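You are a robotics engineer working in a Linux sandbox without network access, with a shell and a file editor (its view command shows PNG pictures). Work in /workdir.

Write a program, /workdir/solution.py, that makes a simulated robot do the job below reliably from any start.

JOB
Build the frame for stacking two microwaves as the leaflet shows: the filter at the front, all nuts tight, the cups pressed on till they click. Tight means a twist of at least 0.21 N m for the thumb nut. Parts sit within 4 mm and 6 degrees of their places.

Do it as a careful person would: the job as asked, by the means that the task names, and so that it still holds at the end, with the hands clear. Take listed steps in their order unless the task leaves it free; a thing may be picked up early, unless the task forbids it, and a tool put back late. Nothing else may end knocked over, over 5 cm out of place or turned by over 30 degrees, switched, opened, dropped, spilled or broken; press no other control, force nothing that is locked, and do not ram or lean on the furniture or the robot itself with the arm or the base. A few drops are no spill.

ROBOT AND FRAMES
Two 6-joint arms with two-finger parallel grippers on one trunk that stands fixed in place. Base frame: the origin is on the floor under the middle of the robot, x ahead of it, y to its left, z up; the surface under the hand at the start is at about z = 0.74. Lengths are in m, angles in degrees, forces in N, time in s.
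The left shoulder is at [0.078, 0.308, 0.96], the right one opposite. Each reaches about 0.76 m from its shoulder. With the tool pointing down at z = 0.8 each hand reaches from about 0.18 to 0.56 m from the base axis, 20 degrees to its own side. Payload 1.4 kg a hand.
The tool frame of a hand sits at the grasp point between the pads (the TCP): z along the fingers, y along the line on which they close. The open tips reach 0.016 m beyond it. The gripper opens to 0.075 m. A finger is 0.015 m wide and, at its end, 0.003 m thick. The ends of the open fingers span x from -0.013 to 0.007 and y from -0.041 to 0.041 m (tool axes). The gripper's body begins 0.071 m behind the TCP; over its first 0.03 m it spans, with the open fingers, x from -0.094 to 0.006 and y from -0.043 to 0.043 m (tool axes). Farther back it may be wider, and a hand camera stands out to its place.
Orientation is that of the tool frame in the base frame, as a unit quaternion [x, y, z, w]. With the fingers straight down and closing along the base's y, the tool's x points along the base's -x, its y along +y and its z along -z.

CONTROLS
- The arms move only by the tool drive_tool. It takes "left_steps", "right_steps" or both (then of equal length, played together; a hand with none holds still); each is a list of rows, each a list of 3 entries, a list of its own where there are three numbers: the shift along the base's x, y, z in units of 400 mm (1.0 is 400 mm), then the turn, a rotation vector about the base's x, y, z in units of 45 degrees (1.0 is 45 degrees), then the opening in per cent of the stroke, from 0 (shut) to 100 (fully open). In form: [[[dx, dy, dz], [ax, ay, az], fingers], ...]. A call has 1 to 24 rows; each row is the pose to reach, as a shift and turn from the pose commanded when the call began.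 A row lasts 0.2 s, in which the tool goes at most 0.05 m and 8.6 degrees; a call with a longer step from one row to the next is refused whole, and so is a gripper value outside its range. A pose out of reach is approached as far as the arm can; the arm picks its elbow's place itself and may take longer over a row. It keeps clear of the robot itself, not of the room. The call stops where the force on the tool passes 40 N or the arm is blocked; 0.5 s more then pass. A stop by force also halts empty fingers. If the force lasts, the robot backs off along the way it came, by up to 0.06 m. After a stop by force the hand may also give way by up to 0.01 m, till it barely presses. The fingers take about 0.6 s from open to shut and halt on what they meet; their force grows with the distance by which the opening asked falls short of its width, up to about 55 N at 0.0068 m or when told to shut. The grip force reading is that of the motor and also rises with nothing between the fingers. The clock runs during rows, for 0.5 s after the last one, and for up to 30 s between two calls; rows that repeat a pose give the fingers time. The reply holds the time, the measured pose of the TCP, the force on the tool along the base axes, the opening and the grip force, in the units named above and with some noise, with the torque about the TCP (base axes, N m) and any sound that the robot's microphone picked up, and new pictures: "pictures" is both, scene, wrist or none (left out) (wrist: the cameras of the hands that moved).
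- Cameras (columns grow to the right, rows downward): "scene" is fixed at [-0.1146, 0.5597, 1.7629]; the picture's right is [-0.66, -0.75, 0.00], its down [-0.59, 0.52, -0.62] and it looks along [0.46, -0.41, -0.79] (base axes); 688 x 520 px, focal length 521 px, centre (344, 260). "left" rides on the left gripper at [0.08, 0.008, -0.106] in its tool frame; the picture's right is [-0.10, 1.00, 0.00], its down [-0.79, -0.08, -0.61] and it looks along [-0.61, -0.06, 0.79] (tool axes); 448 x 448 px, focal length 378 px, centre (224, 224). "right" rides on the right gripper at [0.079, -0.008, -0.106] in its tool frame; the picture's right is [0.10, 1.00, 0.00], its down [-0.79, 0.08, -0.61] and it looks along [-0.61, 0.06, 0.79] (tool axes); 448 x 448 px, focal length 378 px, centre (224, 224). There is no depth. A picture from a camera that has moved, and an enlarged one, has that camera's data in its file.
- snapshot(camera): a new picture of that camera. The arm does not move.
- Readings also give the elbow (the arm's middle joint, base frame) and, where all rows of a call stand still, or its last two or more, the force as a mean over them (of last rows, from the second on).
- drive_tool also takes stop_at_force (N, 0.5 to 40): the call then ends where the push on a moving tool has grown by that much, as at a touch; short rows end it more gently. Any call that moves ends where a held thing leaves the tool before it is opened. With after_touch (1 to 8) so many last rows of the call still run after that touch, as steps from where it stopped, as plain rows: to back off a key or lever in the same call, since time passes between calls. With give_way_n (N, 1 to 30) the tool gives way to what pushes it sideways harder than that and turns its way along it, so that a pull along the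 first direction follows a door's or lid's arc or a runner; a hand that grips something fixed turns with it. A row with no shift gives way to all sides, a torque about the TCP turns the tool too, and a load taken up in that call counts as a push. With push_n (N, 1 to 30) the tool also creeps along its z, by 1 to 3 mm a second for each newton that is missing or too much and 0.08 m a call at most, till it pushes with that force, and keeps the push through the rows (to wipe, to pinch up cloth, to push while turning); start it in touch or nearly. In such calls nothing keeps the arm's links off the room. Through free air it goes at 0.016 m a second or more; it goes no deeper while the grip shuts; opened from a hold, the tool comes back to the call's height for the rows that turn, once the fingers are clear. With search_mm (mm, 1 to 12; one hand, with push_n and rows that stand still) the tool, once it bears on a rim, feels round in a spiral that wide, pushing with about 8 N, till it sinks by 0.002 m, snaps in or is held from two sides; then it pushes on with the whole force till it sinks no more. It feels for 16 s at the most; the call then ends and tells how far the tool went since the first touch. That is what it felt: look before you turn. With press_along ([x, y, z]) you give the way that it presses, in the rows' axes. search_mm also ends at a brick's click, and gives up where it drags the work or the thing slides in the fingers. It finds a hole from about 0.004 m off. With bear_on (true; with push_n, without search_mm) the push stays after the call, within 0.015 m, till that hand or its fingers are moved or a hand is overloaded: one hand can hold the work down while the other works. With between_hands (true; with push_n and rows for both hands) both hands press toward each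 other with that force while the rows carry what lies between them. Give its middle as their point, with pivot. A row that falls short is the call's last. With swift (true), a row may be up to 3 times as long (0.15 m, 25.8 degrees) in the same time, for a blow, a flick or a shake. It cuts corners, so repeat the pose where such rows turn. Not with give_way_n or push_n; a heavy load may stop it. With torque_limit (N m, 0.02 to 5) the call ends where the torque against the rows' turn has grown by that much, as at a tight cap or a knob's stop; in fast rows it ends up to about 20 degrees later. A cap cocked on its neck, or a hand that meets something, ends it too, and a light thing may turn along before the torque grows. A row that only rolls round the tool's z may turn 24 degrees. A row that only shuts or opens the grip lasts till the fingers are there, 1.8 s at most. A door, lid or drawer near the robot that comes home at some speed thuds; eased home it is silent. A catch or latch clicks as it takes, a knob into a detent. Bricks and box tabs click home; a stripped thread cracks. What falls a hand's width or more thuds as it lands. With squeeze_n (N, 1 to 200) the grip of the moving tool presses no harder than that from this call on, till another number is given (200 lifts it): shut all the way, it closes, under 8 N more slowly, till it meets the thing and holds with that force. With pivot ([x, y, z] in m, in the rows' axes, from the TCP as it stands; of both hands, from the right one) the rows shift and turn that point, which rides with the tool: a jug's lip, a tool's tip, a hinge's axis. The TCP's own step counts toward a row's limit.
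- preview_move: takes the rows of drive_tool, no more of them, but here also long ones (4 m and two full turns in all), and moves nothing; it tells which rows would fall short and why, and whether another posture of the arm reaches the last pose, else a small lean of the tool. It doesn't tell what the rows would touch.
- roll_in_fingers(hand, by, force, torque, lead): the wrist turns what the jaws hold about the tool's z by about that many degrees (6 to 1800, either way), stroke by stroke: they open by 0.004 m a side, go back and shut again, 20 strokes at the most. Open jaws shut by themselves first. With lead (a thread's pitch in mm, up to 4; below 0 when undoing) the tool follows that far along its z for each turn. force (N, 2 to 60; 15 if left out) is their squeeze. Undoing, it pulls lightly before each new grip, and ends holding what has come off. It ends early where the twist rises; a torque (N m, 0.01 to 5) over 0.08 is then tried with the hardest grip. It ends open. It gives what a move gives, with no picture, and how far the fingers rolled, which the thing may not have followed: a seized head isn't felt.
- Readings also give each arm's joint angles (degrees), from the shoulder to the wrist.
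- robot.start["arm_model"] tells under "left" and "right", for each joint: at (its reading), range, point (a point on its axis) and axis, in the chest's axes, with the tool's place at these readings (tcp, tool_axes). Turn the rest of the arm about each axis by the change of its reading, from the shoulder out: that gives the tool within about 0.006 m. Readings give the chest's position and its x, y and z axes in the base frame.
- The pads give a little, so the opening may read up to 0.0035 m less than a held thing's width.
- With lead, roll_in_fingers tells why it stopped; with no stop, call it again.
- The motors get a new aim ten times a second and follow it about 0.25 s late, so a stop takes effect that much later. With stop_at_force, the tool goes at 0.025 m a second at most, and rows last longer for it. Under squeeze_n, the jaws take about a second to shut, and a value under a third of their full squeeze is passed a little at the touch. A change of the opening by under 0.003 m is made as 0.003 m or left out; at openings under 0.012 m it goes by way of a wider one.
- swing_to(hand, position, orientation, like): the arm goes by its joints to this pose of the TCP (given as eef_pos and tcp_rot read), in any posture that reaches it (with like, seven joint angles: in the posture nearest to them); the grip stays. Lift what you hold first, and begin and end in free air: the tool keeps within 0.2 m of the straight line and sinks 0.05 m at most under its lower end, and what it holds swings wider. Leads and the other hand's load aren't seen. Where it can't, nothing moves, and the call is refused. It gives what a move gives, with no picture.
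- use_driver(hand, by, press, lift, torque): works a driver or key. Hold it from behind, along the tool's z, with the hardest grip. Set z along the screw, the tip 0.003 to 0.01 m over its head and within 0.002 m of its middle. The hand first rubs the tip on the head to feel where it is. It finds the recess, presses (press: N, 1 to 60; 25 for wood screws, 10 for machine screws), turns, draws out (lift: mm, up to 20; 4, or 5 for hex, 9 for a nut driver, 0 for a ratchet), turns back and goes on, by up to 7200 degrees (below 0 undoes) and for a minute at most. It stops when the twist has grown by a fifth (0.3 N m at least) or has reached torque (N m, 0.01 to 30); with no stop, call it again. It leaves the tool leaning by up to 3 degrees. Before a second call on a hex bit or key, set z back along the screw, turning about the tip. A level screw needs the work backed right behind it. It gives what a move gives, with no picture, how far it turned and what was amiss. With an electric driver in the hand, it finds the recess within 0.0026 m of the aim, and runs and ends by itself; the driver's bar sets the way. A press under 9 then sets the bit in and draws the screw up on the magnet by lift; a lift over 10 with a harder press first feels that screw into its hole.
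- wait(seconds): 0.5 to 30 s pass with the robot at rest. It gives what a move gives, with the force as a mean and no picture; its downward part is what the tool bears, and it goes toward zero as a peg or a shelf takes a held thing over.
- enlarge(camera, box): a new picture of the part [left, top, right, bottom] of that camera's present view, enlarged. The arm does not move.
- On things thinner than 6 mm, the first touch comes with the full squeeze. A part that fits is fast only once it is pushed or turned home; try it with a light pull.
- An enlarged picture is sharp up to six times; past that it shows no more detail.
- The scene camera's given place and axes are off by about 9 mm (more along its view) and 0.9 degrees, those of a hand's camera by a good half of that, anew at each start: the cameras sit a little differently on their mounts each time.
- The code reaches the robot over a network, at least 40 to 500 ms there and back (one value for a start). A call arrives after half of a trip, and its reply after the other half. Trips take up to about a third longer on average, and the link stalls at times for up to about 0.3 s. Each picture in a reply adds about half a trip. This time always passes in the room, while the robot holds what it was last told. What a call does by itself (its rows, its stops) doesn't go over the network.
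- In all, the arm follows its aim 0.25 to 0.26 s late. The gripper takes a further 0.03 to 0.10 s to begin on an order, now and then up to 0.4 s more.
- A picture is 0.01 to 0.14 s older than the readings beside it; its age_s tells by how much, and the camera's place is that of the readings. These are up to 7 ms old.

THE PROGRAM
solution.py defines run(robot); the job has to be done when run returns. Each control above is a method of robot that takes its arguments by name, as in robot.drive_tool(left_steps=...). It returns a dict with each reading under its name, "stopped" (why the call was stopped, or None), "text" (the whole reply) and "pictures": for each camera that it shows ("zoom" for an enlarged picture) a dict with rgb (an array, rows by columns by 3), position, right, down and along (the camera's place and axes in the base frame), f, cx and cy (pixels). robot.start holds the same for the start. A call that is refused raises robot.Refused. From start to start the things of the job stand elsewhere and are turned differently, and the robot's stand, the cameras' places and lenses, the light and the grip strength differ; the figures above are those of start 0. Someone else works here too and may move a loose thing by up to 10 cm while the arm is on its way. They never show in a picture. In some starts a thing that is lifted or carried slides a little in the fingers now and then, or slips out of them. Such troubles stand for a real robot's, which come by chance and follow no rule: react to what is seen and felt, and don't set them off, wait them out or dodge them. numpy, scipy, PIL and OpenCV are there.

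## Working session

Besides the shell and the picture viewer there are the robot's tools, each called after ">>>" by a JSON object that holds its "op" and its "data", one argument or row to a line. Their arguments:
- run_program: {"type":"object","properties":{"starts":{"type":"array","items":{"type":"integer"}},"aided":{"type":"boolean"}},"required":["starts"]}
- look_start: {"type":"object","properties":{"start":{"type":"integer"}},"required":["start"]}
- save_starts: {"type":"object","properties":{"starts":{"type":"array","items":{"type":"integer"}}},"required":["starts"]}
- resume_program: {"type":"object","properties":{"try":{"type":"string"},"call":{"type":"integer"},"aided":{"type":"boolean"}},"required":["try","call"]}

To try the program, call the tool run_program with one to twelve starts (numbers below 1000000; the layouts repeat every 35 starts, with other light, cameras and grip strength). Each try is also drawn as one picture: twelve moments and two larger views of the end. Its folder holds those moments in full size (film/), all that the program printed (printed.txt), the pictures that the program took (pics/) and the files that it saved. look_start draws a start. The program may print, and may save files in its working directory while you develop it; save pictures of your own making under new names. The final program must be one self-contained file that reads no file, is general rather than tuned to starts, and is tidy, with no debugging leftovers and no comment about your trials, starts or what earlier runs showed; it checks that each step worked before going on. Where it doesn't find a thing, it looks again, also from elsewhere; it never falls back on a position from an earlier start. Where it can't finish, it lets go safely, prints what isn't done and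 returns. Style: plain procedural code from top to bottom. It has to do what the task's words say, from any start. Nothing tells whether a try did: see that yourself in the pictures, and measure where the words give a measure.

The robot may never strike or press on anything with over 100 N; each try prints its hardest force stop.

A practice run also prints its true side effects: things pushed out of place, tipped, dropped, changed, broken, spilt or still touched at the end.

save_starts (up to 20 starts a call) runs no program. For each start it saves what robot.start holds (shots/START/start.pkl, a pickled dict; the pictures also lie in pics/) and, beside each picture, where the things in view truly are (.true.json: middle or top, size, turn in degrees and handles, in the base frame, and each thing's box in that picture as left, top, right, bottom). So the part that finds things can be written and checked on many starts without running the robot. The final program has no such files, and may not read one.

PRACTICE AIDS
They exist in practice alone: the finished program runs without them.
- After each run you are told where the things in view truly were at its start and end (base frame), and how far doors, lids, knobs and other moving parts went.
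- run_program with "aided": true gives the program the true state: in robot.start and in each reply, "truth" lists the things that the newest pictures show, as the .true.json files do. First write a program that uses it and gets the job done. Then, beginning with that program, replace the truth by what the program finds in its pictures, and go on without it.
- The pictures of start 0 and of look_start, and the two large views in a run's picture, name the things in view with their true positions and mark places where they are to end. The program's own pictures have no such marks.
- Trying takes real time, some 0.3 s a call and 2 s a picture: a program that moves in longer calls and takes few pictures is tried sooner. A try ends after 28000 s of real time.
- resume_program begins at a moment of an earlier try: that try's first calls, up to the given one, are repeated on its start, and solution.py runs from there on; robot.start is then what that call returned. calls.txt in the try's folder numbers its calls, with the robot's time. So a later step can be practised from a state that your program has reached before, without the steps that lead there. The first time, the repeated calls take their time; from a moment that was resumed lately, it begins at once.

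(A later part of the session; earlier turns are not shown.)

```bash
cd /workdir; cat src/85_fitting.py
```

```text
# ---------------------------------------------------------------- fitting a part to its place

# For each kind: the points that must meet their counterparts, how deep they go in, and how near they must be.
FIT = {
    'pillar': ([(0, 0, -25)], 8, 0.8), 'rail': ([(-130, 0, -5), (130, 0, -5)], 30, 1.0),
    'short vent': ([(-115, 0, -24), (115, 0, -24)], 50, 1.1), 'long vent': ([(-215, 0, -24), (215, 0, -24)], 50, 1.1),
    'filter': ([(-215, 0, -24), (215, 0, -24)], 50, 1.1),
    'nut': ([(0, 0, -7)], 12.5, 0.6), 'cup': ([(0, 0, -9)], 6, 0.7), 'stop': ([(0, 0, -24.5)], 9, 0.6),
}
GROOVE = 50 * MM
SPIRAL = np.linspace(0.1, 1, 21)
SHUT_TIP = np.array([-MM, 0, FINGERTIP])


def on_plate(name):
    return inverse(where('plate')) @ where(name)


def twin_of(name, place):
    """The one of a place's equivalent poses that a part is nearest to."""
    own = on_plate(name)
    return min((place @ twin for twin in TWINS[BODY[name]['kind']]), key=lambda pose: angle_between(pose, own))


def key_points(name, place):
    """A part's key points in its own frame, whichever way round it goes to its place."""
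    return moved(inverse(twin_of(name, place)) @ place, np.array(FIT[BODY[name]['kind']][0]) * MM)


def offsets(name, place):
    """How far a part's key points are from their places, in the plate's axes."""
    points = key_points(name, place)
    return moved(on_plate(name), points) - moved(twin_of(name, place), points)


def is_seated(name, place):
    askew = 15 if BODY[name]['kind'] == 'nut' else 5.5
    return bool(np.abs(offsets(name, place)).max() < 3.5 * MM and angle_between(on_plate(name), twin_of(name, place)) < askew)


def is_engaged(name, place):
    """Whether all key points of a part are in their counterparts."""
    off = offsets(name, place)
    return bool(off[:, 2].max() < (FIT[BODY[name]['kind']][1] - 3) * MM and np.abs(off[:, :2]).max() < 7 * MM)


def rub(robot, hand, middle, point, radius, force):
    """Feels round a tool pose in a spiral and back to it, while a point of the tool bears down with a force."""
    tools = [shift(radius * t * math.cos(18 * t), radius * t * math.sin(18 * t)) @ middle for t in SPIRAL] + [middle]
    forces = [(-0.4 * math.sin(18 * t), 0.4 * math.cos(18 * t), -1) for t in SPIRAL] + [-UP]
    extras = [bearing(hand, point, force * np.array(way)) for way in forces]
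    send(robot, hand, commands(hand, postures_for(hand, tools), 1.0, extras), 1)


def as_built(kind, place):
    """A place, but for a panel moved to where the grooves of its two pillars really are."""
    if kind not in PANELS:
        return place
    grooves = []
    for end in moved(place, np.array(FIT[kind][0]) * MM):
        stud = shift(*np.sign(end[:2]) * (0.13, 0.23), 0.028)
        pillar = min((name for name in things() if BODY[name]['kind'] == 'pillar'),
                     key=lambda name: np.linalg.norm((on_plate(name) - stud)[:3, 3]))
        grooves.append(moved(inverse(place) @ on_plate(pillar) @ inverse(twin_of(pillar, stud)), (*end[:2], 0.053)))
    x, y, _ = grooves[1] - grooves[0]
    return place @ shift(*np.mean(grooves, axis=0)[:2]) @ turn(2, math.atan2(y, x) / DEG)


def heights(robot, hand, place):
    """How high the held part's key points are over their places; a long part is looked at by the other hand."""
    name = ARM[hand]['held']
    if BODY[name]['kind'] not in COLOUR:
        measure_held(robot, hand, snapshot(robot, OTHER[hand]))
    dbg_log('at', (offsets(name, place) / MM).round(1).tolist(), ARM[hand]['force'])  #dbg
    return offsets(name, place)[:, 2]


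def held_points(hand, place):
    """The held part's key points in the tool's frame."""
    name = ARM[hand]['held']
    return moved(BODY[name]['pose'], key_points(name, place))


def bring_over(robot, hand, place, end):
    """Brings the held part to a little above where it meets its place, and measures it there."""
    depth = FIT[BODY[ARM[hand]['held']]['kind']][1]
    send(robot, hand, commands(hand, postures_for(hand, line(where(hand), tool_for(hand, end, (depth + 20) * MM), 0.01) + [
        tool_for(hand, end, (depth + height) * MM) for height in (17, 14, 11)]), 1.0), 1)
    measure_held(robot, hand)
    heights(robot, hand, place)


def goes_in(robot, hand, place, which=slice(None), back=LIFT):
    """Whether some key points of the held part are well below where they meet their counterparts."""
    depth = FIT[BODY[ARM[hand]['held']]['kind']][1] * MM
    enough = min(4 * MM, depth / 2)
    level = heights(robot, hand, place)[which].max() - depth
    if -enough - MM / 2 < level < -1.5 * MM:
        sink(robot, hand, 4 * MM, back)
        level = heights(robot, hand, place)[which].max() - depth
    return level < -enough


def feel_in(robot, hand, place, end):
    """Lets the held part a few millimetres into its place, feeling round for it if need be; True if that worked."""
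    name = ARM[hand]['held']
    _, depth, near = FIT[BODY[name]['kind']]
    bring_over(robot, hand, place, end)
    hover(robot, hand, tool_for(hand, end, (depth + 3) * MM), held_points(hand, place), near * MM)
    sink(robot, hand, offsets(name, place)[:, 2].max() + (6 - depth) * MM)
    for radius in (2 * MM, 4 * MM):
        if goes_in(robot, hand, place):
            return True
        rub(robot, hand, tool_for(hand, end, depth * MM), held_points(hand, place).mean(axis=0), radius, 2.5)
    return goes_in(robot, hand, place)


def steer(robot, hand, place, aim, index, aside):
    """Turns only the wrist, whose joints stick least, till an end of a panel is so far aside of its groove or drops into it."""
    arm = ARM[hand]
    name, axes = arm['held'], (where('plate') @ place)[:3, :3]
    for _ in range(6):
        points = moved(where(name), key_points(name, place))
        off = (points - moved(where('plate') @ aim, key_points(name, place))) @ axes[:, 1]
        error = aside - off[index]
        dbg_log('   steer', (off / MM).round(1), (offsets(name, place)[:, 2] / MM).round(1))  #dbg
        if abs(error) < 0.6 * MM or offsets(name, place)[index, 2] < GROOVE - 2.5 * MM:
            return
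        wanted = np.zeros((2, 3))
        wanted[:, 1] = np.clip(np.clip(off, -MM, MM) - off, -2 * MM, 2 * MM)
        wanted[index, 1] = math.copysign(np.clip(abs(error), 1.3 * MM, 2.5 * MM), error)
        twists = joint_twists(hand, true_frames(hand, true_joints(hand))).T[3:] * DEG
        rates = np.hstack([(twists[:, :3] + np.cross(twists[:, 3:], point)) @ axes * (0.4, 1, 0.4) for point in points])
        step = np.r_[0, 0, 0, np.linalg.solve(rates @ rates.T + np.eye(3) * (0.5 * MM) ** 2, rates @ wanted.ravel())]
        send(robot, hand, [arm_frames(hand, np.clip(arm_joints(hand, arm['command']) + step, LOW, HIGH))[6]], 1)


def rocking(hand, place, index):
    """The retreat that lifts one end of a held panel about the other."""
    hinge, end = moved(where(hand), held_points(hand, place)[[1 - index, index]])
    return about(hinge, np.zeros(3), RETREAT * np.cross(end - hinge, UP) / np.sum((end - hinge) ** 2))


def draw_in(robot, hand, place, aim, index, tries):
    """Moves a panel along itself till an end of it no longer reaches beyond the bottom of its groove."""
    name = ARM[hand]['held']
    point = key_points(name, place)[index]
    outward = aim[:3, 0] * np.sign(point[0])
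    for _ in range(tries):
        beyond = (moved(on_plate(name), point) - moved(aim, point)) @ outward
        dbg_log('   beyond %.1f' % (beyond / MM))  #dbg
        if beyond < -0.3 * MM:
            return
        sink(robot, hand, np.clip(beyond + MM, 1.5 * MM, 4 * MM), shift(*RETREAT * where('plate')[:3, :3] @ outward))


def find_groove(robot, hand, place, aim, index, back):
    """Lets one end of a panel down into its groove, sliding it to and fro on the pillar if it misses; True if that worked."""
    name = ARM[hand]['held']
    if offsets(name, place)[index, 2] > GROOVE + 6 * MM:
        sink(robot, hand, offsets(name, place)[index, 2] - GROOVE - 4 * MM, back)
    draw_in(robot, hand, place, aim, index, 3)
    steer(robot, hand, place, aim, index, 0.0)
    sink(robot, hand, max(0.0, offsets(name, place)[index, 2] - GROOVE + 6 * MM), back)
    for aside in (1.5, 2.5, 3.5, 4.5):
        if goes_in(robot, hand, place, index, back):
            return True
        other_depth = GROOVE - offsets(name, place)[1 - index, 2]
        if other_depth > 12 * MM:
            sink(robot, hand, 9 * MM - other_depth, rocking(hand, place, 1 - index))
        draw_in(robot, hand, place, aim, index, 1)
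        point = key_points(name, place)[index]
        off = (moved(on_plate(name), point) - moved(aim, point)) @ place[:3, 1]
        steer(robot, hand, place, aim, index, -math.copysign(aside * MM, off))
        sink(robot, hand, 1.5 * MM, back)
    return goes_in(robot, hand, place, index, back)


def watch(robot, hand, point):
    """Lets the other hand measure a held part near one of its points, and stay there."""
    name = ARM[hand]['held']
    view = look_from_shoulder(robot, OTHER[hand], moved(where(name), point * (0.8, 0, 0.8)), 0.27, name)
    if view:
        measure_held(robot, hand, view)


def second_opinion(robot, hand, place):
    """Whether the other hand sees a held small part in its place, in case the holder's posture is misjudged."""
    loosen(hand, np.diag(WANDER * 8) ** 2)
    watch(robot, hand, np.zeros(3))
    park(robot, OTHER[hand])
    return goes_in(robot, hand, place)


def far_end_first(hand, place):
    """The numbers of a held long part's ends, beginning with the one that is farther from the other hand's shoulder."""
    points = moved(where(hand), held_points(hand, place))
    return np.argsort(-np.linalg.norm(points - (0.06, 0.3 * SIDE[OTHER[hand]], 0.96), axis=1))


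def wedge_depth(end):
    """How far a panel that leans as in this pose goes into its grooves before it wedges."""
    return 4 * MM + 1.3 * MM / max(math.acos(min(1.0, abs(end[2, 2]))), 1e-3)


def thread_in(robot, hand, place, end):
    """Lets a panel into its grooves aslant: the far end short of its groove's bottom, then home, then the other end."""
    name = ARM[hand]['held']
    kind, points, deep = BODY[name]['kind'], key_points(name, place), min(10 * MM, wedge_depth(end) - MM)
    first, second = far_end_first(hand, place)
    watch(robot, hand, points[first])
    aim = as_built(kind, place) @ inverse(place) @ end
    low, high = moved(aim, points[[first, second]])
    length = np.linalg.norm(high - low)
    slanted = about(low, 2.2 * MM * (high - low) / length, np.cross(high - low, UP) * (deep + 7 * MM) / length ** 2) @ aim
    bring_over(robot, hand, place, slanted)
    hover(robot, hand, tool_for(hand, slanted, GROOVE + 6 * MM), [held_points(hand, place)[first]], 1.6 * MM, askew=0.7)
    if not find_groove(robot, hand, place, aim, first, LIFT):
        return False
    draw_in(robot, hand, place, aim, second, 2)
    sink(robot, hand, max(0.0, offsets(name, place)[first, 2] - GROOVE + deep))
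    watch(robot, hand, points[second])
    aim = as_built(kind, place) @ inverse(place) @ end
    return find_groove(robot, hand, place, aim, second, rocking(hand, place, second)) and is_engaged(name, place)


def settle(robot, hand, place, end):
    """Takes a part that has found its way in down to its seat, working it away from where it catches."""
    name, aside = ARM[hand]['held'], np.zeros(3)
    for radius in (1 * MM, 2 * MM, 3 * MM):
        if offsets(name, place)[:, 2].max() < 2.5 * MM or not is_engaged(name, place):
            break
        aside = np.clip(aside - 2 * offsets(name, place).mean(axis=0) * (1, 1, 0), -2 * radius, 2 * radius)
        rub(robot, hand, tool_for(hand, shift(*aside) @ end, 0), held_points(hand, place).mean(axis=0), radius, 2.5)
        heights(robot, hand, place)


def find_again(view, name):
    """Measures a part that has been let go near its place; True if it is found."""
    register(view)
    shifts = [STILL, spread(2, 2, 8, 3, 2, 2)]
    return track(view, name, shifts + [spread(5, 6, 20, 8, 5, 3)] * (BODY[name]['kind'] not in COLOUR))


def check_seat(robot, hand, name, place):
    """Whether a part is in its place, as a hand sees it from where it is or else from farther off; None if it is not found."""
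    found = hand and find_again(snapshot(robot, hand), name)
    dbg_log('SEATED?', name, found, (offsets(name, place) / MM).round(1).tolist(), angle_between(on_plate(name), twin_of(name, place)))  #dbg
    if not (found and is_seated(name, place)):
        worst = key_points(name, place)[np.argmax(np.linalg.norm(offsets(name, place), axis=1))]
        view = look_near(robot, moved(where(name), worst * (0.6, 0, 0)), 0.28, 0, name)
        found = view and find_again(view, name)
        dbg_log('SEATED??', name, found, (offsets(name, place) / MM).round(1).tolist(), angle_between(on_plate(name), twin_of(name, place)))  #dbg
    return is_seated(name, place) if found else None


def accept(name, place, seated):
    """Counts a part as built in if it is seated, and else as loose."""
    if not seated:
        attach(name, None)
        raise Setback('a %s does not sit in its place' % BODY[name]['kind'])
    loosen(name, spread(2, 2, 2, 1, 1, 0))
    assume(name, 'plate', twin_of(name, place), spread(0.7, 0.7, 0.2, 0.5, 0.3, 3))


def fit_small(robot, hand, place, end):
    name = ARM[hand]['held']
    kind = BODY[name]['kind']
    move(robot, hand, tool_for(hand, end, RISE[kind]))
    measure_held(robot, hand)
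    if not any(feel_in(robot, hand, place, end) or second_opinion(robot, hand, place) for _ in range(3)):
        withdraw(robot, hand, RISE[kind])
        raise Setback('a %s does not go in' % kind)
    sink(robot, hand, offsets(name, place)[0, 2] + 3 * MM)
    settle(robot, hand, place, end)
    release(robot, hand, 'plate')
    accept(name, place, check_seat(robot, hand, name, place))
    return name


def pressing_pose(hand, name, spot):
    """The tool pose in which the shut fingertips bear best from above on a spot of a part."""
    point = shift(*moved(where(name), spot))
    choices = [(0.0, point @ pointing(yaw, tilt)) for yaw in range(-90, 91, 15) for tilt in range(-20, 56, 5)]
    pose = best_pose(hand, choices, shift(*-SHUT_TIP) @ shift(z=-5 * MM), 0.0, bundle(fixtures(hand, [name], 0.0)), 0.03)[1]
    if pose is None:
        raise Setback('a %s is out of reach' % BODY[name]['kind'])
    return pose @ shift(*-SHUT_TIP)


def touch(robot, hand, name, spot):
    """Sets the shut fingertips down on a spot of a part; gives the tool's pose there."""
    set_grip(robot, hand, 0, 1, squeeze_n=30)
    if ARM[hand]['opening'] > 1.5 * MM:
        set_grip(robot, hand, ARM[hand]['opening'] + 0.012, 1)
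        raise Setback('the fingers are not clear')
    move(robot, hand, shift(z=0.035) @ pressing_pose(hand, name, spot))
    register(snapshot(robot, hand))
    tool = pressing_pose(hand, name, spot)
    glide(robot, hand, shift(z=0.012) @ tool, 0.006)
    hover(robot, hand, shift(z=0.01) @ tool, [SHUT_TIP], 2 * MM, 3)
    sink(robot, hand, miss(hand, tool, SHUT_TIP)[2] + 4 * MM)
    return tool


def tamp(robot, name, place):
    """Presses down the higher end of a panel that is stuck aslant in its grooves; True if it is then seated."""
    end = key_points(name, place)[np.argmax(offsets(name, place)[:, 2])]
    spot = end * (0.75, 0, -1)
    hand = 'left' if moved(where(name), spot)[1] > 0 else 'right'
    park(robot, OTHER[hand])
    touch(robot, hand, name, spot)
    for force in (3, 5, 5, 7, 7, 9):
        press(robot, hand, SHUT_TIP, -force * UP)
        if moved(inverse(where('plate')) @ where(hand), SHUT_TIP)[2] < 0.054:
            break
    relax(robot, hand)
    withdraw(robot, hand, 0.06)
    put_body(name, BODY[name]['kind'], 'plate', twin_of(name, place), spread(1.2, 0.7, 1, 0.7, 0.2, 0.2))
    return check_seat(robot, None, name, place)


def lower_long(robot, hand, place, end):
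    """Lowers a long part that has found its way in as far as its lean and the hand's room allow; True if it stays in."""
    name = ARM[hand]['held']
    depth = FIT[BODY[name]['kind']][1] * MM
    scene, balls = bundle(fixtures(hand, floor=0.0)), tool_balls(ARM[hand]['opening'] + 0.012)
    height = max(0.0, depth - wedge_depth(end) - 3 * MM)
    while height < depth - 12 * MM and clearance(hand, postures_for(hand, [tool_for(hand, end, height)])[0], scene, balls) < 4 * MM:
        height += 4 * MM
    sink(robot, hand, offsets(name, place)[:, 2].mean() - height + 3 * MM)
    heights(robot, hand, place)
    if not height:
        settle(robot, hand, place, end)
    return is_engaged(name, place)


def straighten(robot, hand, place):
    """Stands a panel that has turned in the fingers on the plate beside its place, so that it turns back."""
    arm = ARM[hand]
    name, planned = arm['held'], arm['planned']
    inward = -0.05 * place[:3, 3] * (1, 1, 0) / np.linalg.norm(place[:2, 3])
    spot = shift(*inward) @ shift(-0.015 * (BODY[name]['kind'] == 'short vent')) @ place
    end = best_pose(hand, goal_choices(name, spot), inverse(planned), 0.01, bundle(fixtures(hand, floor=0.0)), 0.1, slack=1.0)[1]
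    if end is None:
        raise Setback('a %s cannot be straightened' % BODY[name]['kind'])
    tool = end @ inverse(planned)
    droop = where('plate')[2, 3] + 3 * MM - moved(tool @ BODY[name]['pose'], SHAPE[BODY[name]['kind']]['corners'])[:, 2].min()
    move(robot, hand, shift(z=droop + 0.06) @ tool)
    glide(robot, hand, shift(z=max(droop, 0.0) + 0.01) @ tool, 0.008)
    glide(robot, hand, shift(z=-0.012) @ tool, 0.003)
    put_body(name, BODY[name]['kind'], hand, planned, in_tool_axes(planned, spread(5, 0.5, 4, 1, 4, 0.5)))
    withdraw(robot, hand, 0.08)
    measure_held(robot, hand)


def fit_long(robot, hand, place, end):
    name = ARM[hand]['held']
    kind = BODY[name]['kind']
    move(robot, hand, tool_for(hand, end, RISE[kind]))
    measure_held(robot, hand)
    for index in far_end_first(hand, place)[kind in PANELS:]:
        watch(robot, hand, key_points(name, place)[index])
    if not ((thread_in if kind in PANELS else feel_in)(robot, hand, place, end) and lower_long(robot, hand, place, end)):
        withdraw(robot, hand, RISE[kind] - offsets(name, place)[:, 2].min())
        raise Setback('a %s does not go in' % kind)
    release(robot, hand, 'plate')
    put_body(name, kind, 'plate', twin_of(name, place), spread(1.2, 0.7, 1, 0.7, 0.2, 0.2))
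    for pillar in things():
        if BODY[pillar]['kind'] == 'pillar':
            loosen(pillar, spread(0.4, 0.4, 0, 0, 0, 1))
    seated = check_seat(robot, OTHER[hand], name, place)
    for _ in range(2):
        if seated is False and kind in PANELS and (np.abs(offsets(name, place)) < (0.005, 0.005, 0.045)).all():
            seated = tamp(robot, name, place)
    accept(name, place, seated)
    return name


def all_known(kind):
    return sum(BODY[name]['kind'] == kind for name in things()) >= sum(step[0] == kind for step in STEPS)


def find(robot, kind, place):
    """The loose part of a kind that is nearest to a place; looks for those that are missing."""
    point = (where('plate') @ place)[:3, 3]
    if kind not in COLOUR:
        return find_long(robot, kind, place)
    if kind in MISSED:
        spot = (*MISSED.pop(kind)[:2, 3], TABLE + 0.02)
        for distance, more_yaw in ((0.3, 0), (0.4, 50), (0.4, -50)):
            view = not all_known(kind) and look_near(robot, spot, distance, more_yaw)
            if view:
                register(view)
                review(view)
    for scatter in (0.03, 0.06):
        if not nearest(kind, point, math.inf if all_known(kind) else 0.9):
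            for hand in sorted(SIDE, key=lambda hand: -SIDE[hand] * place[1, 3]):
                if any(all_known(kind) or nearest(kind, point, 0.9) for _ in views_of_table(robot, hand, scatter)):
                    break
    name = nearest(kind, point)
    if not name:
        raise Setback('no %s is to be found' % kind)
    return name


def find_long(robot, kind, place):
    usual = where('plate') @ place @ shift(y=-0.1 * np.sign((inverse(place)[:3, 3])[1]))
    name = None if kind in MISSED else nearest(kind, usual[:3, 3], 0.6)
    near = MISSED.pop(kind, usual)
    for attempt in range(3):
        name = name or search_long(robot, kind, near if attempt < 2 else usual, (0.2, 0.15, 40))
        if name and look_over(robot, name):
            return name
        if name:
            near = where(name)
            forget(name)
        name = None
    raise Setback('no %s is to be found' % kind)
```

```bash
cd /workdir; cat src/80_handling.py src/70_grasps.py
```

```text
# ---------------------------------------------------------------- picking up and putting down

STILL = spread(0.1, 0.1, 0.1, 0.1, 0.1, 0.1)
NUDGES = [STILL, spread(3, 3, 3, 3, 1, 1)]


def built():
    return [name for name in things() if BODY[name]['parent'] == 'plate']


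def follow_plate(view):
    """Notices when the arm, or the plate with all that is on it, is not quite where it is expected."""
    hand, best = BODY[view['camera']]['parent'], (-math.inf,)
    for cost, name, push in ((0.0, hand, np.zeros((6, 6))), (0.04, hand, np.diag(WANDER * 5) ** 2),
                             (0.12, 'plate', spread(3, 3, 0.5, 0.05, 0.05, 0.5)), (0.15, 'plate', spread(15, 15, 0.5, 0.05, 0.05, 3))):
        if best[0] > 0.94 - cost:
            break
        loosen(name, push)
        fit = match(view, 'plate', riders=built())
        loosen(name, -push)
        if not fit:
            break
        score = fit['support'] - 0.004 * fit['surprise'] ** 2 - cost * max(1, 90 / fit['count'])
        if score > best[0] and (not cost or fit['support'] > 0.75):
            best = score, name, push, fit
    if len(best) > 1 and best[2].any():
        _, name, push, fit = best
        dbg_log('FOLLOW %s %.1f' % (name, math.sqrt(push[0, 0]) / MM), '%.2f n %d sur %.1f' % (fit['support'], fit['count'], fit['surprise']), fmt(untwist(inverse(inverse(where(view['camera'])) @ where('plate')) @ fit['pose'])))  #dbg
        loosen(name, push)
        blur = np.linalg.inv(np.eye(6) + fit['information'] @ spread(0.4, 0.4, 0.4, 0.1, 0.1, 0.1))
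        fuse('plate', view['camera'], fit['pose'], blur @ fit['information'], blur @ fit['pull'])


def register(view):
    """Ties a picture to the plate and to what is built on it."""
    follow_plate(view)
    sight(view, 'plate', support=0.75)
    for name in built():
        sight(view, name, support=0.75)


def nearest(kind, point, reach=math.inf):
    """The loose part of a kind that is nearest to a point, those on the same side first; or None."""
    distances = {name: np.linalg.norm((where(name)[:3, 3] - point) * (1, 2, 0)) for name in loose(kind)}
    return min((name for name in distances if distances[name] < reach), key=distances.get, default=None)


def inspect(view, name):
    """Fits a loose part anew from a close view; gives the name that it then has."""
    kind, pose = BODY[name]['kind'], where(name)
    if kind not in COLOUR or pose[2, 3] > TABLE + 0.045:
        register(view)
        if track(view, name, NUDGES) is False:
            raise lost(name, 'is not where it was')
        return name
    share, seen = colour_share(view, name, pose)
    if seen < 0.75 and (share > 0.6 or seen < 0.1):
        register(view)
        sight(view, name)
        return name
    forget(name)
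    register(view)
    review(view, [kind])
    name = nearest(kind, pose[:3, 3], 0.06)
    if not name:
        name = new_name(kind)
        put_body(name, kind, None, pose, spread(3, 3, 2, 2, 2, 4))
        if share < 0.5 or not sight(view, name, support=0.7):
            raise lost(name, 'is not where it was')
    review(view, [other for other in COLOUR if other != kind])
    return name


def look_near(robot, point, distance, more_yaw, name=None):
    """A picture of a point by the hand on its side, or None."""
    hand = 'left' if point[1] > 0 else 'right'
    park(robot, OTHER[hand])
    return look_from_shoulder(robot, hand, point, distance, name, more_yaw)


def ends_of(name):
    """The points of a long part that go into or over something, in the room."""
    return moved(where(name), np.array(FIT[BODY[name]['kind']][0]) * MM * (1, 1, 0))


def look_over(robot, name):
    """Measures both ends of a loose long part, from aslant; True if it is there."""
    pose, found = where(name), []
    lengthwise = BODY[name]['kind'] in PANELS and abs(pose[0, 0]) > 0.7
    for point, s in zip(ends_of(name), (1, -1)):
        view = look_near(robot, point * 0.7 + pose[:3, 3] * 0.3, 0.3, 55 * s * lengthwise, name)
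        if view:
            register(view)
            found.append(track(view, name, NUDGES))
    return any(found) and False not in found


def move(robot, hand, tool):
    """Goes to a tool pose through free air, with the other hand out of the way if need be."""
    q = solve(hand, tool)
    if q is None or not go(robot, hand, q):
        park(robot, OTHER[hand])
        if q is None or not go(robot, hand, q):
            raise Setback('the %s hand finds no way' % hand)


def withdraw(robot, hand, height):
    """Lifts the tool straight up as far as it can, up to a height."""
    for share in (1, 0.85, 0.7, 0.5, 0.3):
        goal = shift(z=height * share) @ where(hand)
        if joint_room(hand, solve(hand, goal)) > -1:
            return glide(robot, hand, goal, 0.012)


def in_tool_axes(inside, cov):
    """A held part's covariance in its own axes from one in the tool's axes, about the point between the fingertips."""
    carry = adjoint(inverse(inside) @ shift(z=0.008))
    return carry @ cov @ carry.T


def aim_at(robot, name, place, hands, relay):
    """Brings a hand before a part, and looks at it till the choice of a grasp holds; gives its name and that choice."""
    kind, hand = BODY[name]['kind'], None
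    for attempt in range(6):
        choice = None
        for ends, able in [(goal_choices, hands)] * (not relay) + [(relay_choices, SIDE)] * (kind in COLOUR):
            for some in ([hand] if hand in able else []), [other for other in able if other != hand]:
                choice = choice or some and choose_grasp(name, some, ends(name, place))
        if choice:
            hand, before = choice[0], standoff(choice[1])
            off = max(np.abs(miss(hand, before, (0, 0, 0))).max() / 0.01, angle_between(where(hand), before) / 6)
            if attempt and off < 1 + attempt:
                return name, choice
            park(robot, OTHER[hand])
            want_opening(hand, choice[4])
            move(robot, hand, before)
            name = inspect(snapshot(robot, hand), name)
        elif attempt < 2:
            view = look_near(robot, where(name)[:3, 3], 0.22, 40 - 80 * attempt, name)
            name = inspect(view, name) if view else name
        else:
            break
    raise Setback('a %s is out of reach' % kind)


def draw_out(robot, hand):
    """Takes a leaning panel out so that its stand stays behind: righted if the arm can do that, else drawn the way it leans."""
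    panel = where(ARM[hand]['held'])
    lean, foot = panel[:3, 2] * (1, 1, 0), moved(panel, (0, 0, -0.024))
    scene, balls = bundle(fixtures(hand, floor=0.0)), tool_balls(ARM[hand]['opening'], load_of(hand))
    ways = [(away, height, 1) for away, height, _ in block((0, 0.03, 0.06), (0.035, 0.055), (0,))]
    for away, height, righting in ways + [(0.11 * share, 0.035, 0.35 * share) for share in (1, 0.8, 0.6, 0.4, 0.2, 0)]:
        goal = about(foot, height * UP + away * lean, righting * np.cross(lean, UP)) @ where(hand)
        postures = [solve(hand, between(where(hand), goal, share)) for share in (0.5, 1)]
        if all(joint_room(hand, q) > 0 and clearance(hand, q, scene, balls) > room for q, room in zip(postures, (0, 4 * MM))):
            break
    dbg_log('draw out', away, height, righting, lean)  #dbg
    glide(robot, hand, goal, 0.006)


def pull_clear(robot, hand):
    """Draws a rail out from under the robot's base, if its end reaches there."""
    under = 0.175 - moved(where(ARM[hand]['held']), SHAPE['rail']['corners'])[:, 0].min()
    if under > 0:
        glide(robot, hand, shift(z=0.01) @ where(hand), 0.004)
        glide(robot, hand, shift(x=under) @ where(hand), 0.006)


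def pick(robot, name, place, hands, relay=False):
    """Takes up a part with a grasp that serves its place, or else a relay; gives the hand that holds it."""
    name, (hand, tool, inside, width, opening) = aim_at(robot, name, place, hands, relay)
    kind, arm = BODY[name]['kind'], ARM[hand]
    want_opening(hand, opening)
    glide(robot, hand, between(tool, standoff(tool), 0.8), 0.01)
    glide(robot, hand, shift(z=0.002) @ tool @ shift(z=-0.015), 0.008, 0)
    glide(robot, hand, tool, 0.006)
    hover(robot, hand, tool, [(0, 0, FINGERTIP)], 1.7 * MM, 2, shift(*-RETREAT * tool[:3, 2]))
    if np.abs(miss(hand, tool, (0, 0, FINGERTIP))).max() > 7 * MM:
        arm['margin'] += 1.5 * MM * (not arm['synced'])
        glide(robot, hand, standoff(tool), 0.01)
        raise Setback('the fingers do not get round a %s' % kind)
    set_grip(robot, hand, 0, 2, squeeze_n=SQUEEZE[kind])
    dbg_log('closed', name, '%.1f of %.1f' % (ARM[hand]['opening'] / MM, width / MM), ARM[hand]['squeeze'], fmt(untwist(inverse(tool) @ where(hand))))  #dbg
    if not max(0.72 * width - 1.5 * MM, 1.2 * MM) < arm['opening'] < width + 5 * MM:
        set_grip(robot, hand, opening, 1)
        glide(robot, hand, standoff(tool), 0.01)
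        raise lost(name, 'is not between the fingers')
    inside = twist(untwist(inverse(where(hand)) @ tool) * (1, 0, 1, 0, 1, 0)) @ inside
    unsure = spread(1.5, 1, 1.2, 3, 3, 5) if kind in COLOUR else spread(3, 0.5, 3, 1, 2, 0.5)
    put_body(name, kind, hand, inside, in_tool_axes(inside, unsure))
    arm.update(held=name, taken=where(hand), planned=inside)
    if kind in PANELS:
        draw_out(robot, hand)
    elif kind == 'rail':
        pull_clear(robot, hand)
    withdraw(robot, hand, RISE[kind] - 0.035 if kind in PANELS else max(0.06, RISE[kind]))
    dbg_log('lifted', (ARM[hand]['read'] - ARM[hand]['command'])[:3, 3] / MM, miss(hand, shift(z=max(0.06, RISE[kind])) @ tool, (0, 0, 0)) / MM, ARM[hand]['force'])  #dbg
    measure_held(robot, hand)
    return hand


def edge_on(view, name, fit):
    """What is left of a panel's fit when it is seen from above: only the plane through the eye and its top edge."""
    top, along = np.array([0, 0, 0.024]), np.array([1.0, 0, 0])
    ray = (inverse(fit['pose'])[:3, 3] - top) * (0, 1, 1)
    across = np.cross(along, ray)
    free = np.array([[*along, 0, 0, 0], [*ray, 0, 0, 0], [*np.cross(top, along), *along], [*np.cross(top, across), *across]])
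    blur = np.linalg.inv(np.eye(6) + fit['information'] @ free.T @ free * 10)
    return dict(fit, information=blur @ fit['information'], pull=blur @ fit['pull'], surprise=0.0)


def track(view, name, shifts, support=0.5):
    """Measures a body that may have shifted by one of some covariances, the least first; as sight does otherwise."""
    fits = []
    for rank, cov in enumerate(shifts):
        loosen(name, cov)
        fit = match(view, name)
        loosen(name, -cov)
        if fit and BODY[name]['kind'] in PANELS and view['camera'].split()[0] == BODY[name]['parent']:
            fit = edge_on(view, name, fit)
        if fit and fit['surprise'] < 5:
            fits.append((fit['support'] - 0.002 * fit['surprise'] ** 2 - 0.05 * rank, rank, fit))
        if not fit or fits and max(fits)[0] > 0.9 - 0.05 * rank:
            break
    if not fits:
        dbg_sight(view, name, fit, False)  #dbg
        return fit and False
    _, rank, fit = max(fits)
    dbg_sight(view, name, dict(fit, note='rank %d' % rank), fit['support'] > support)  #dbg
    if fit['support'] > support:
        loosen(name, shifts[rank])
        fuse(name, view['camera'], fit['pose'], fit['information'], fit['pull'])
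    return bool(fit['support'] > support)


def measure_held(robot, hand, view=None):
    """Makes sure that the hand still has its part, and measures it in a picture, by default the hand's own."""
    name = ARM[hand]['held']
    kind = BODY[name]['kind']
    view = view or snapshot(robot, hand)
    if ARM[hand]['opening'] < 1.2 * MM:
        raise lost(name, 'slipped out of the fingers')
    register(view)
    scale = np.array([1, 0.3, 1, 1, 3, 1] if kind in COLOUR else [1, 0.1, 1, 0.2, 0.7, 0.05])
    shifts = [in_tool_axes(BODY[name]['pose'], spread(*scale * mm)) for mm in (0.2, 2, 6)]
    if track(view, name, shifts, 0.3 if kind == 'cup' else 0.5) is False and kind in COLOUR:
        raise Setback('the %s in the hand cannot be made out' % kind)


def release(robot, hand, parent):
    """Lets go of a part that is borne by something else, and draws back; gives its name."""
    arm = ARM[hand]
    name = arm['held']
    attach(name, parent)
    arm['held'] = None
    relax(robot, hand)
    set_grip(robot, hand, arm['opening'] + 0.012, 1)
    loosen(name, spread(1.5, 1.5, 3, 2, 2, 3) if BODY[name]['kind'] in COLOUR else spread(1.5, 1, 5, 2, 0.7, 0.3))
    withdraw(robot, hand, 0.06)
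    return name


def reachable_end(hand, choices):
    """Of some (cost, pose) for the held part, the best one, in the plate's frame; or None."""
    name = ARM[hand]['held']
    scene = bundle(fixtures(hand, floor=0.0))
    end = best_pose(hand, choices, inverse(BODY[name]['pose']), ARM[hand]['opening'] + 0.006, scene,
                    RISE[BODY[name]['kind']], slack=1.0)[1]
    return None if end is None else inverse(where('plate')) @ end


def tool_for(hand, end, height):
    """The tool pose that holds the part at a height over an end given in the plate's frame."""
    return shift(z=height) @ where('plate') @ end @ inverse(BODY[ARM[hand]['held']]['pose'])


def set_down(robot, hand, place):
    """Puts the held part on a free spot of the plate if it is small and there is one, else back where it was taken."""
    name = ARM[hand]['held']
    kind = BODY[name]['kind']
    end = reachable_end(hand, relay_choices(name, place)) if kind in COLOUR else None
    if end is None:
        end = inverse(where('plate')) @ ARM[hand]['taken'] @ BODY[name]['pose']
    move(robot, hand, tool_for(hand, end, RISE[kind]))
    register(snapshot(robot, hand))
    glide(robot, hand, tool_for(hand, end, 0.015), 0.008)
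    hover(robot, hand, tool_for(hand, end, 0.012), [(0, 0, 0)], (3 if kind in COLOUR else 1) * MM, 3)
    sink(robot, hand, 0.013 + miss(hand, tool_for(hand, end, 0.008), (0, 0, 0))[2])
    name = release(robot, hand, None)
    inspect(snapshot(robot, hand), name)


# ---------------------------------------------------------------- choosing grasps

def grasps_of(kind, aims, yaws, bites, step=7.5, play=14):
    """Grasps that aim at some points (x, z) of a part, as (cost, width, opening, tool pose)."""
    form, grasps = SHAPE[kind], []
    for x, z in aims:
        for yaw, tilt, _ in block(yaws, np.arange(-180, 180, step), (0,)):
            aim = shift(x * MM, 0, z * MM) @ pointing(yaw, tilt)
            planes = placed(form['solids'][0], inverse(aim))
            entry = min(offset / normal for normal, offset in planes[:, 2:] if normal < -1e-6)
            width = np.ptp(moved(inverse(aim), form['corners'])[:, 1])
            cost = abs(x) / 60 + (0 if kind in ('nut', 'cup') else abs((yaw + 45) % 90 - 45) / 5)
            grasps += [(cost + 0.1 * rank ** 2, width, width + play * MM, aim @ shift(z=bite * MM - entry - FINGERTIP))
                       for rank, bite in enumerate(bites)]
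    return grasps


FINGERTIP = 0.016
ROUND, SQUARE, OBLONG = range(0, 360, 15), range(0, 360, 90), (0, 180)
# For each kind: the usual grasps, then those kept for parts that are hard to get at.
GRASPS = {
    'pillar': [grasps_of('pillar', [(0, 0)], ROUND, (30, 22, 15, 10)),
               grasps_of('pillar', [(0, 9), (0, 16)], ROUND, (22, 15, 10), 4)],
    'nut': [grasps_of('nut', [(0, 2)], ROUND, (12, 9, 7)), grasps_of('nut', [(0, 4)], ROUND, (16, 12, 8), 4, 10)],
    'cup': [grasps_of('cup', [(0, 0)], ROUND, (14, 12, 10)), grasps_of('cup', [(0, 4)], ROUND, (22, 16, 11), 4, 10)],
    'stop': [grasps_of('stop', [(0, 13)], ROUND, (20, 15, 11, 8)),
             grasps_of('stop', [(0, 2), (0, 16), (0, 19)], ROUND, (15, 11, 8), 4)],
    'rail': [grasps_of('rail', [(13, 0)], OBLONG, (17, 12, 9))],
    **{kind: [grasps_of(kind, [(0, 14)], OBLONG, (22, 17), play=27)] for kind in PANELS},
}
GRASPS['filter'].append(grasps_of('filter', [(x, 14) for x in range(-160, 161, 40)], OBLONG, (13,), play=15))
SQUEEZE = {'pillar': 30, 'nut': 20, 'cup': 4, 'stop': 25, 'rail': 55, **dict.fromkeys(PANELS, 55)}
# The turns that leave a part as it is.
TWINS = {kind: [turn(2, yaw) for yaw in yaws] for kind, yaws in dict(
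    pillar=SQUARE, nut=ROUND, cup=ROUND, stop=OBLONG, rail=(0,), **dict.fromkeys(PANELS, OBLONG)).items()}
TWINS['pillar'] += [twin @ turn(0, 180) for twin in TWINS['pillar']]
# How high a part is lifted over its place before it goes down.
RISE = {'pillar': 0.095, 'rail': 0.055, 'nut': 0.04, 'cup': 0.035, 'stop': 0.035, **dict.fromkeys(PANELS, 0.075)}


def standoff(tool):
    """The pose from which a grasp is looked at and approached."""
    return shift(z=0.02) @ tool @ shift(z=-0.045)


def leanings(kind, pose, most, level):
    """A pose with the cost nil, and for a panel those that it can be leant into about some level, with their costs."""
    hinge = shift(z=level)
    leans = range(-most, most + 1, 3) if kind in PANELS and abs(pose[2, 2]) > 0.7 else (0,)
    return [(abs(lean) / 4, pose @ hinge @ turn(0, lean) @ inverse(hinge)) for lean in leans]


def effort(hand, tool, rise, slack=0.0):
    """How awkward it is for an arm to hold this pose and to rise from it."""
    steepness = math.acos(min(1.0, max(-1.0, -tool[2, 2]))) / DEG
    room = joint_room(hand, solve(hand, tool)) + 3 * slack if steepness < 75 else 0
    if room > 3.5:
        room = min(room, joint_room(hand, solve(hand, shift(z=rise) @ tool)) + 3 * slack)
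    return (steepness / 40) ** 2 + (6 / room) ** 2 if room > 3.5 else math.inf


def best_pose(hand, choices, grasp, opening, scene, rise, limit=math.inf, slack=0.0):
    """Of some (cost, pose) of a part, the cheapest that the hand can hold it in; (limit, None) if none is under the limit."""
    best, balls = (limit, None), tool_balls(opening) - (0, 0, 0, 2 * MM * slack)
    rated = [(cost + effort(hand, pose @ grasp, rise, slack), pose) for cost, pose in choices if cost < limit]
    for cost, pose in sorted(rated, key=lambda entry: entry[0]):
        if cost >= best[0] - 0.05:
            break
        room = math.inf
        for tool in (pose @ grasp, shift(z=rise) @ pose @ grasp, standoff(pose @ grasp)):
            if room > MM:
                q = solve(hand, tool)
                room = min(room, clearance(hand, q, scene, balls)) if joint_room(hand, q) > 0 else 0
        if room > MM and cost + (2.5 * MM / room) ** 2 < best[0]:
            best = cost + (2.5 * MM / room) ** 2, pose
    return best


def goal_choices(name, place):
    """The poses in which a part may go to its place on the plate; a long one is best not swung round."""
    kind = BODY[name]['kind']
    twins = [where('plate') @ place @ twin for twin in TWINS[kind]]
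    return [(cost + angle_between(twin, where(name)) / (20 if kind in PANELS else 900), pose)
            for twin in twins for cost, pose in leanings(kind, twin, 15, -0.022)]


def relay_choices(name, place):
    """Poses in which a small part may be put down on the plate to be taken anew, the more like its place the better."""
    kind, side = BODY[name]['kind'], np.sign(place[1, 3])
    choices = []
    for number, rest in enumerate(RESTS[kind][:{'stop': 3, 'cup': 1}.get(kind, 2)]):
        for yaw in range(0, 360, 30):
            for twin in TWINS[kind][:2] if not number or kind == 'stop' else TWINS[kind][::1 + (kind == 'nut')]:
                turned = turn(2, yaw) @ rest @ twin
                if number:
                    cost = 6 + (-abs(turned[0, 2]) if kind == 'pillar' else turned[0, 2] - 0.5 * side * turned[1, 2])
                else:
                    cost = min(angle_between(turned, other) for other in TWINS[kind]) / 45
                choices += [(cost + more, where('plate') @ shift(x, side * y, 3 * MM) @ turned)
                            for more, x, y in ((0, 0.03, 0.08), (0.5, 0.0, -0.08), (0.3, -0.02, 0.13))]
    return [(cost, pose) for cost, pose in choices
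            if all(other == name or np.linalg.norm((where(other) - pose)[:2, 3]) > 0.06 for other in things() if other != 'plate')]


def choose_grasp(name, hands, ends, coming=()):
    """The hand, its pose, the part's pose and width in it and the opening, for the best grasp that also serves one of the ends."""
    kind, pose = BODY[name]['kind'], where(name)
    floor = np.clip(moved(pose, SHAPE[kind]['corners'])[:, 2].min() - TABLE, 0, 0.008)
    starts, best = leanings(kind, pose, 48, 0.014), (math.inf, None)
    for tier, hand in [(tier, hand) for tier in range(len(GRASPS[kind])) for hand in hands]:
        if tier and best[0] < 8:
            break
        scene = bundle(fixtures(hand, [name], floor) + list(coming))
        grasps = [(tier + cost + angle_between(pose @ grasp, where(hand)) / 300, width, opening, grasp)
                  for cost, width, opening, grasp in GRASPS[kind][tier] if (pose @ grasp)[2, 2] < -0.2]
        least = [cost + min(more + effort(hand, start @ grasp, 0.05) for more, start in starts) for cost, *_, grasp in grasps]
        for index in np.argsort(least):
            cost, width, opening, grasp = grasps[index]
            if least[index] >= best[0]:
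                break
            first, start = best_pose(hand, starts, grasp, opening, scene, 0.05, best[0] - cost)
            if start is not None:
                last, end = best_pose(hand, ends, grasp, width + 0.008, scene, RISE[kind], best[0] - cost - first)
                if end is not None:
                    best = cost + first + last, (hand, start @ grasp, inverse(grasp), width, opening)
    dbg_log('grasp', name, len(ends), '%.1f' % best[0], best[1] and (best[1][0], 'steep %.0f' % (math.acos(-best[1][1][2, 2]) / DEG), round(best[1][3] / MM), 'lean %.0f' % angle_between(best[1][1] @ best[1][2], pose), (best[1][2][:3, 3] / MM).round(), solve(best[1][0], best[1][1]).round()))  #dbg
    return best[1]
```

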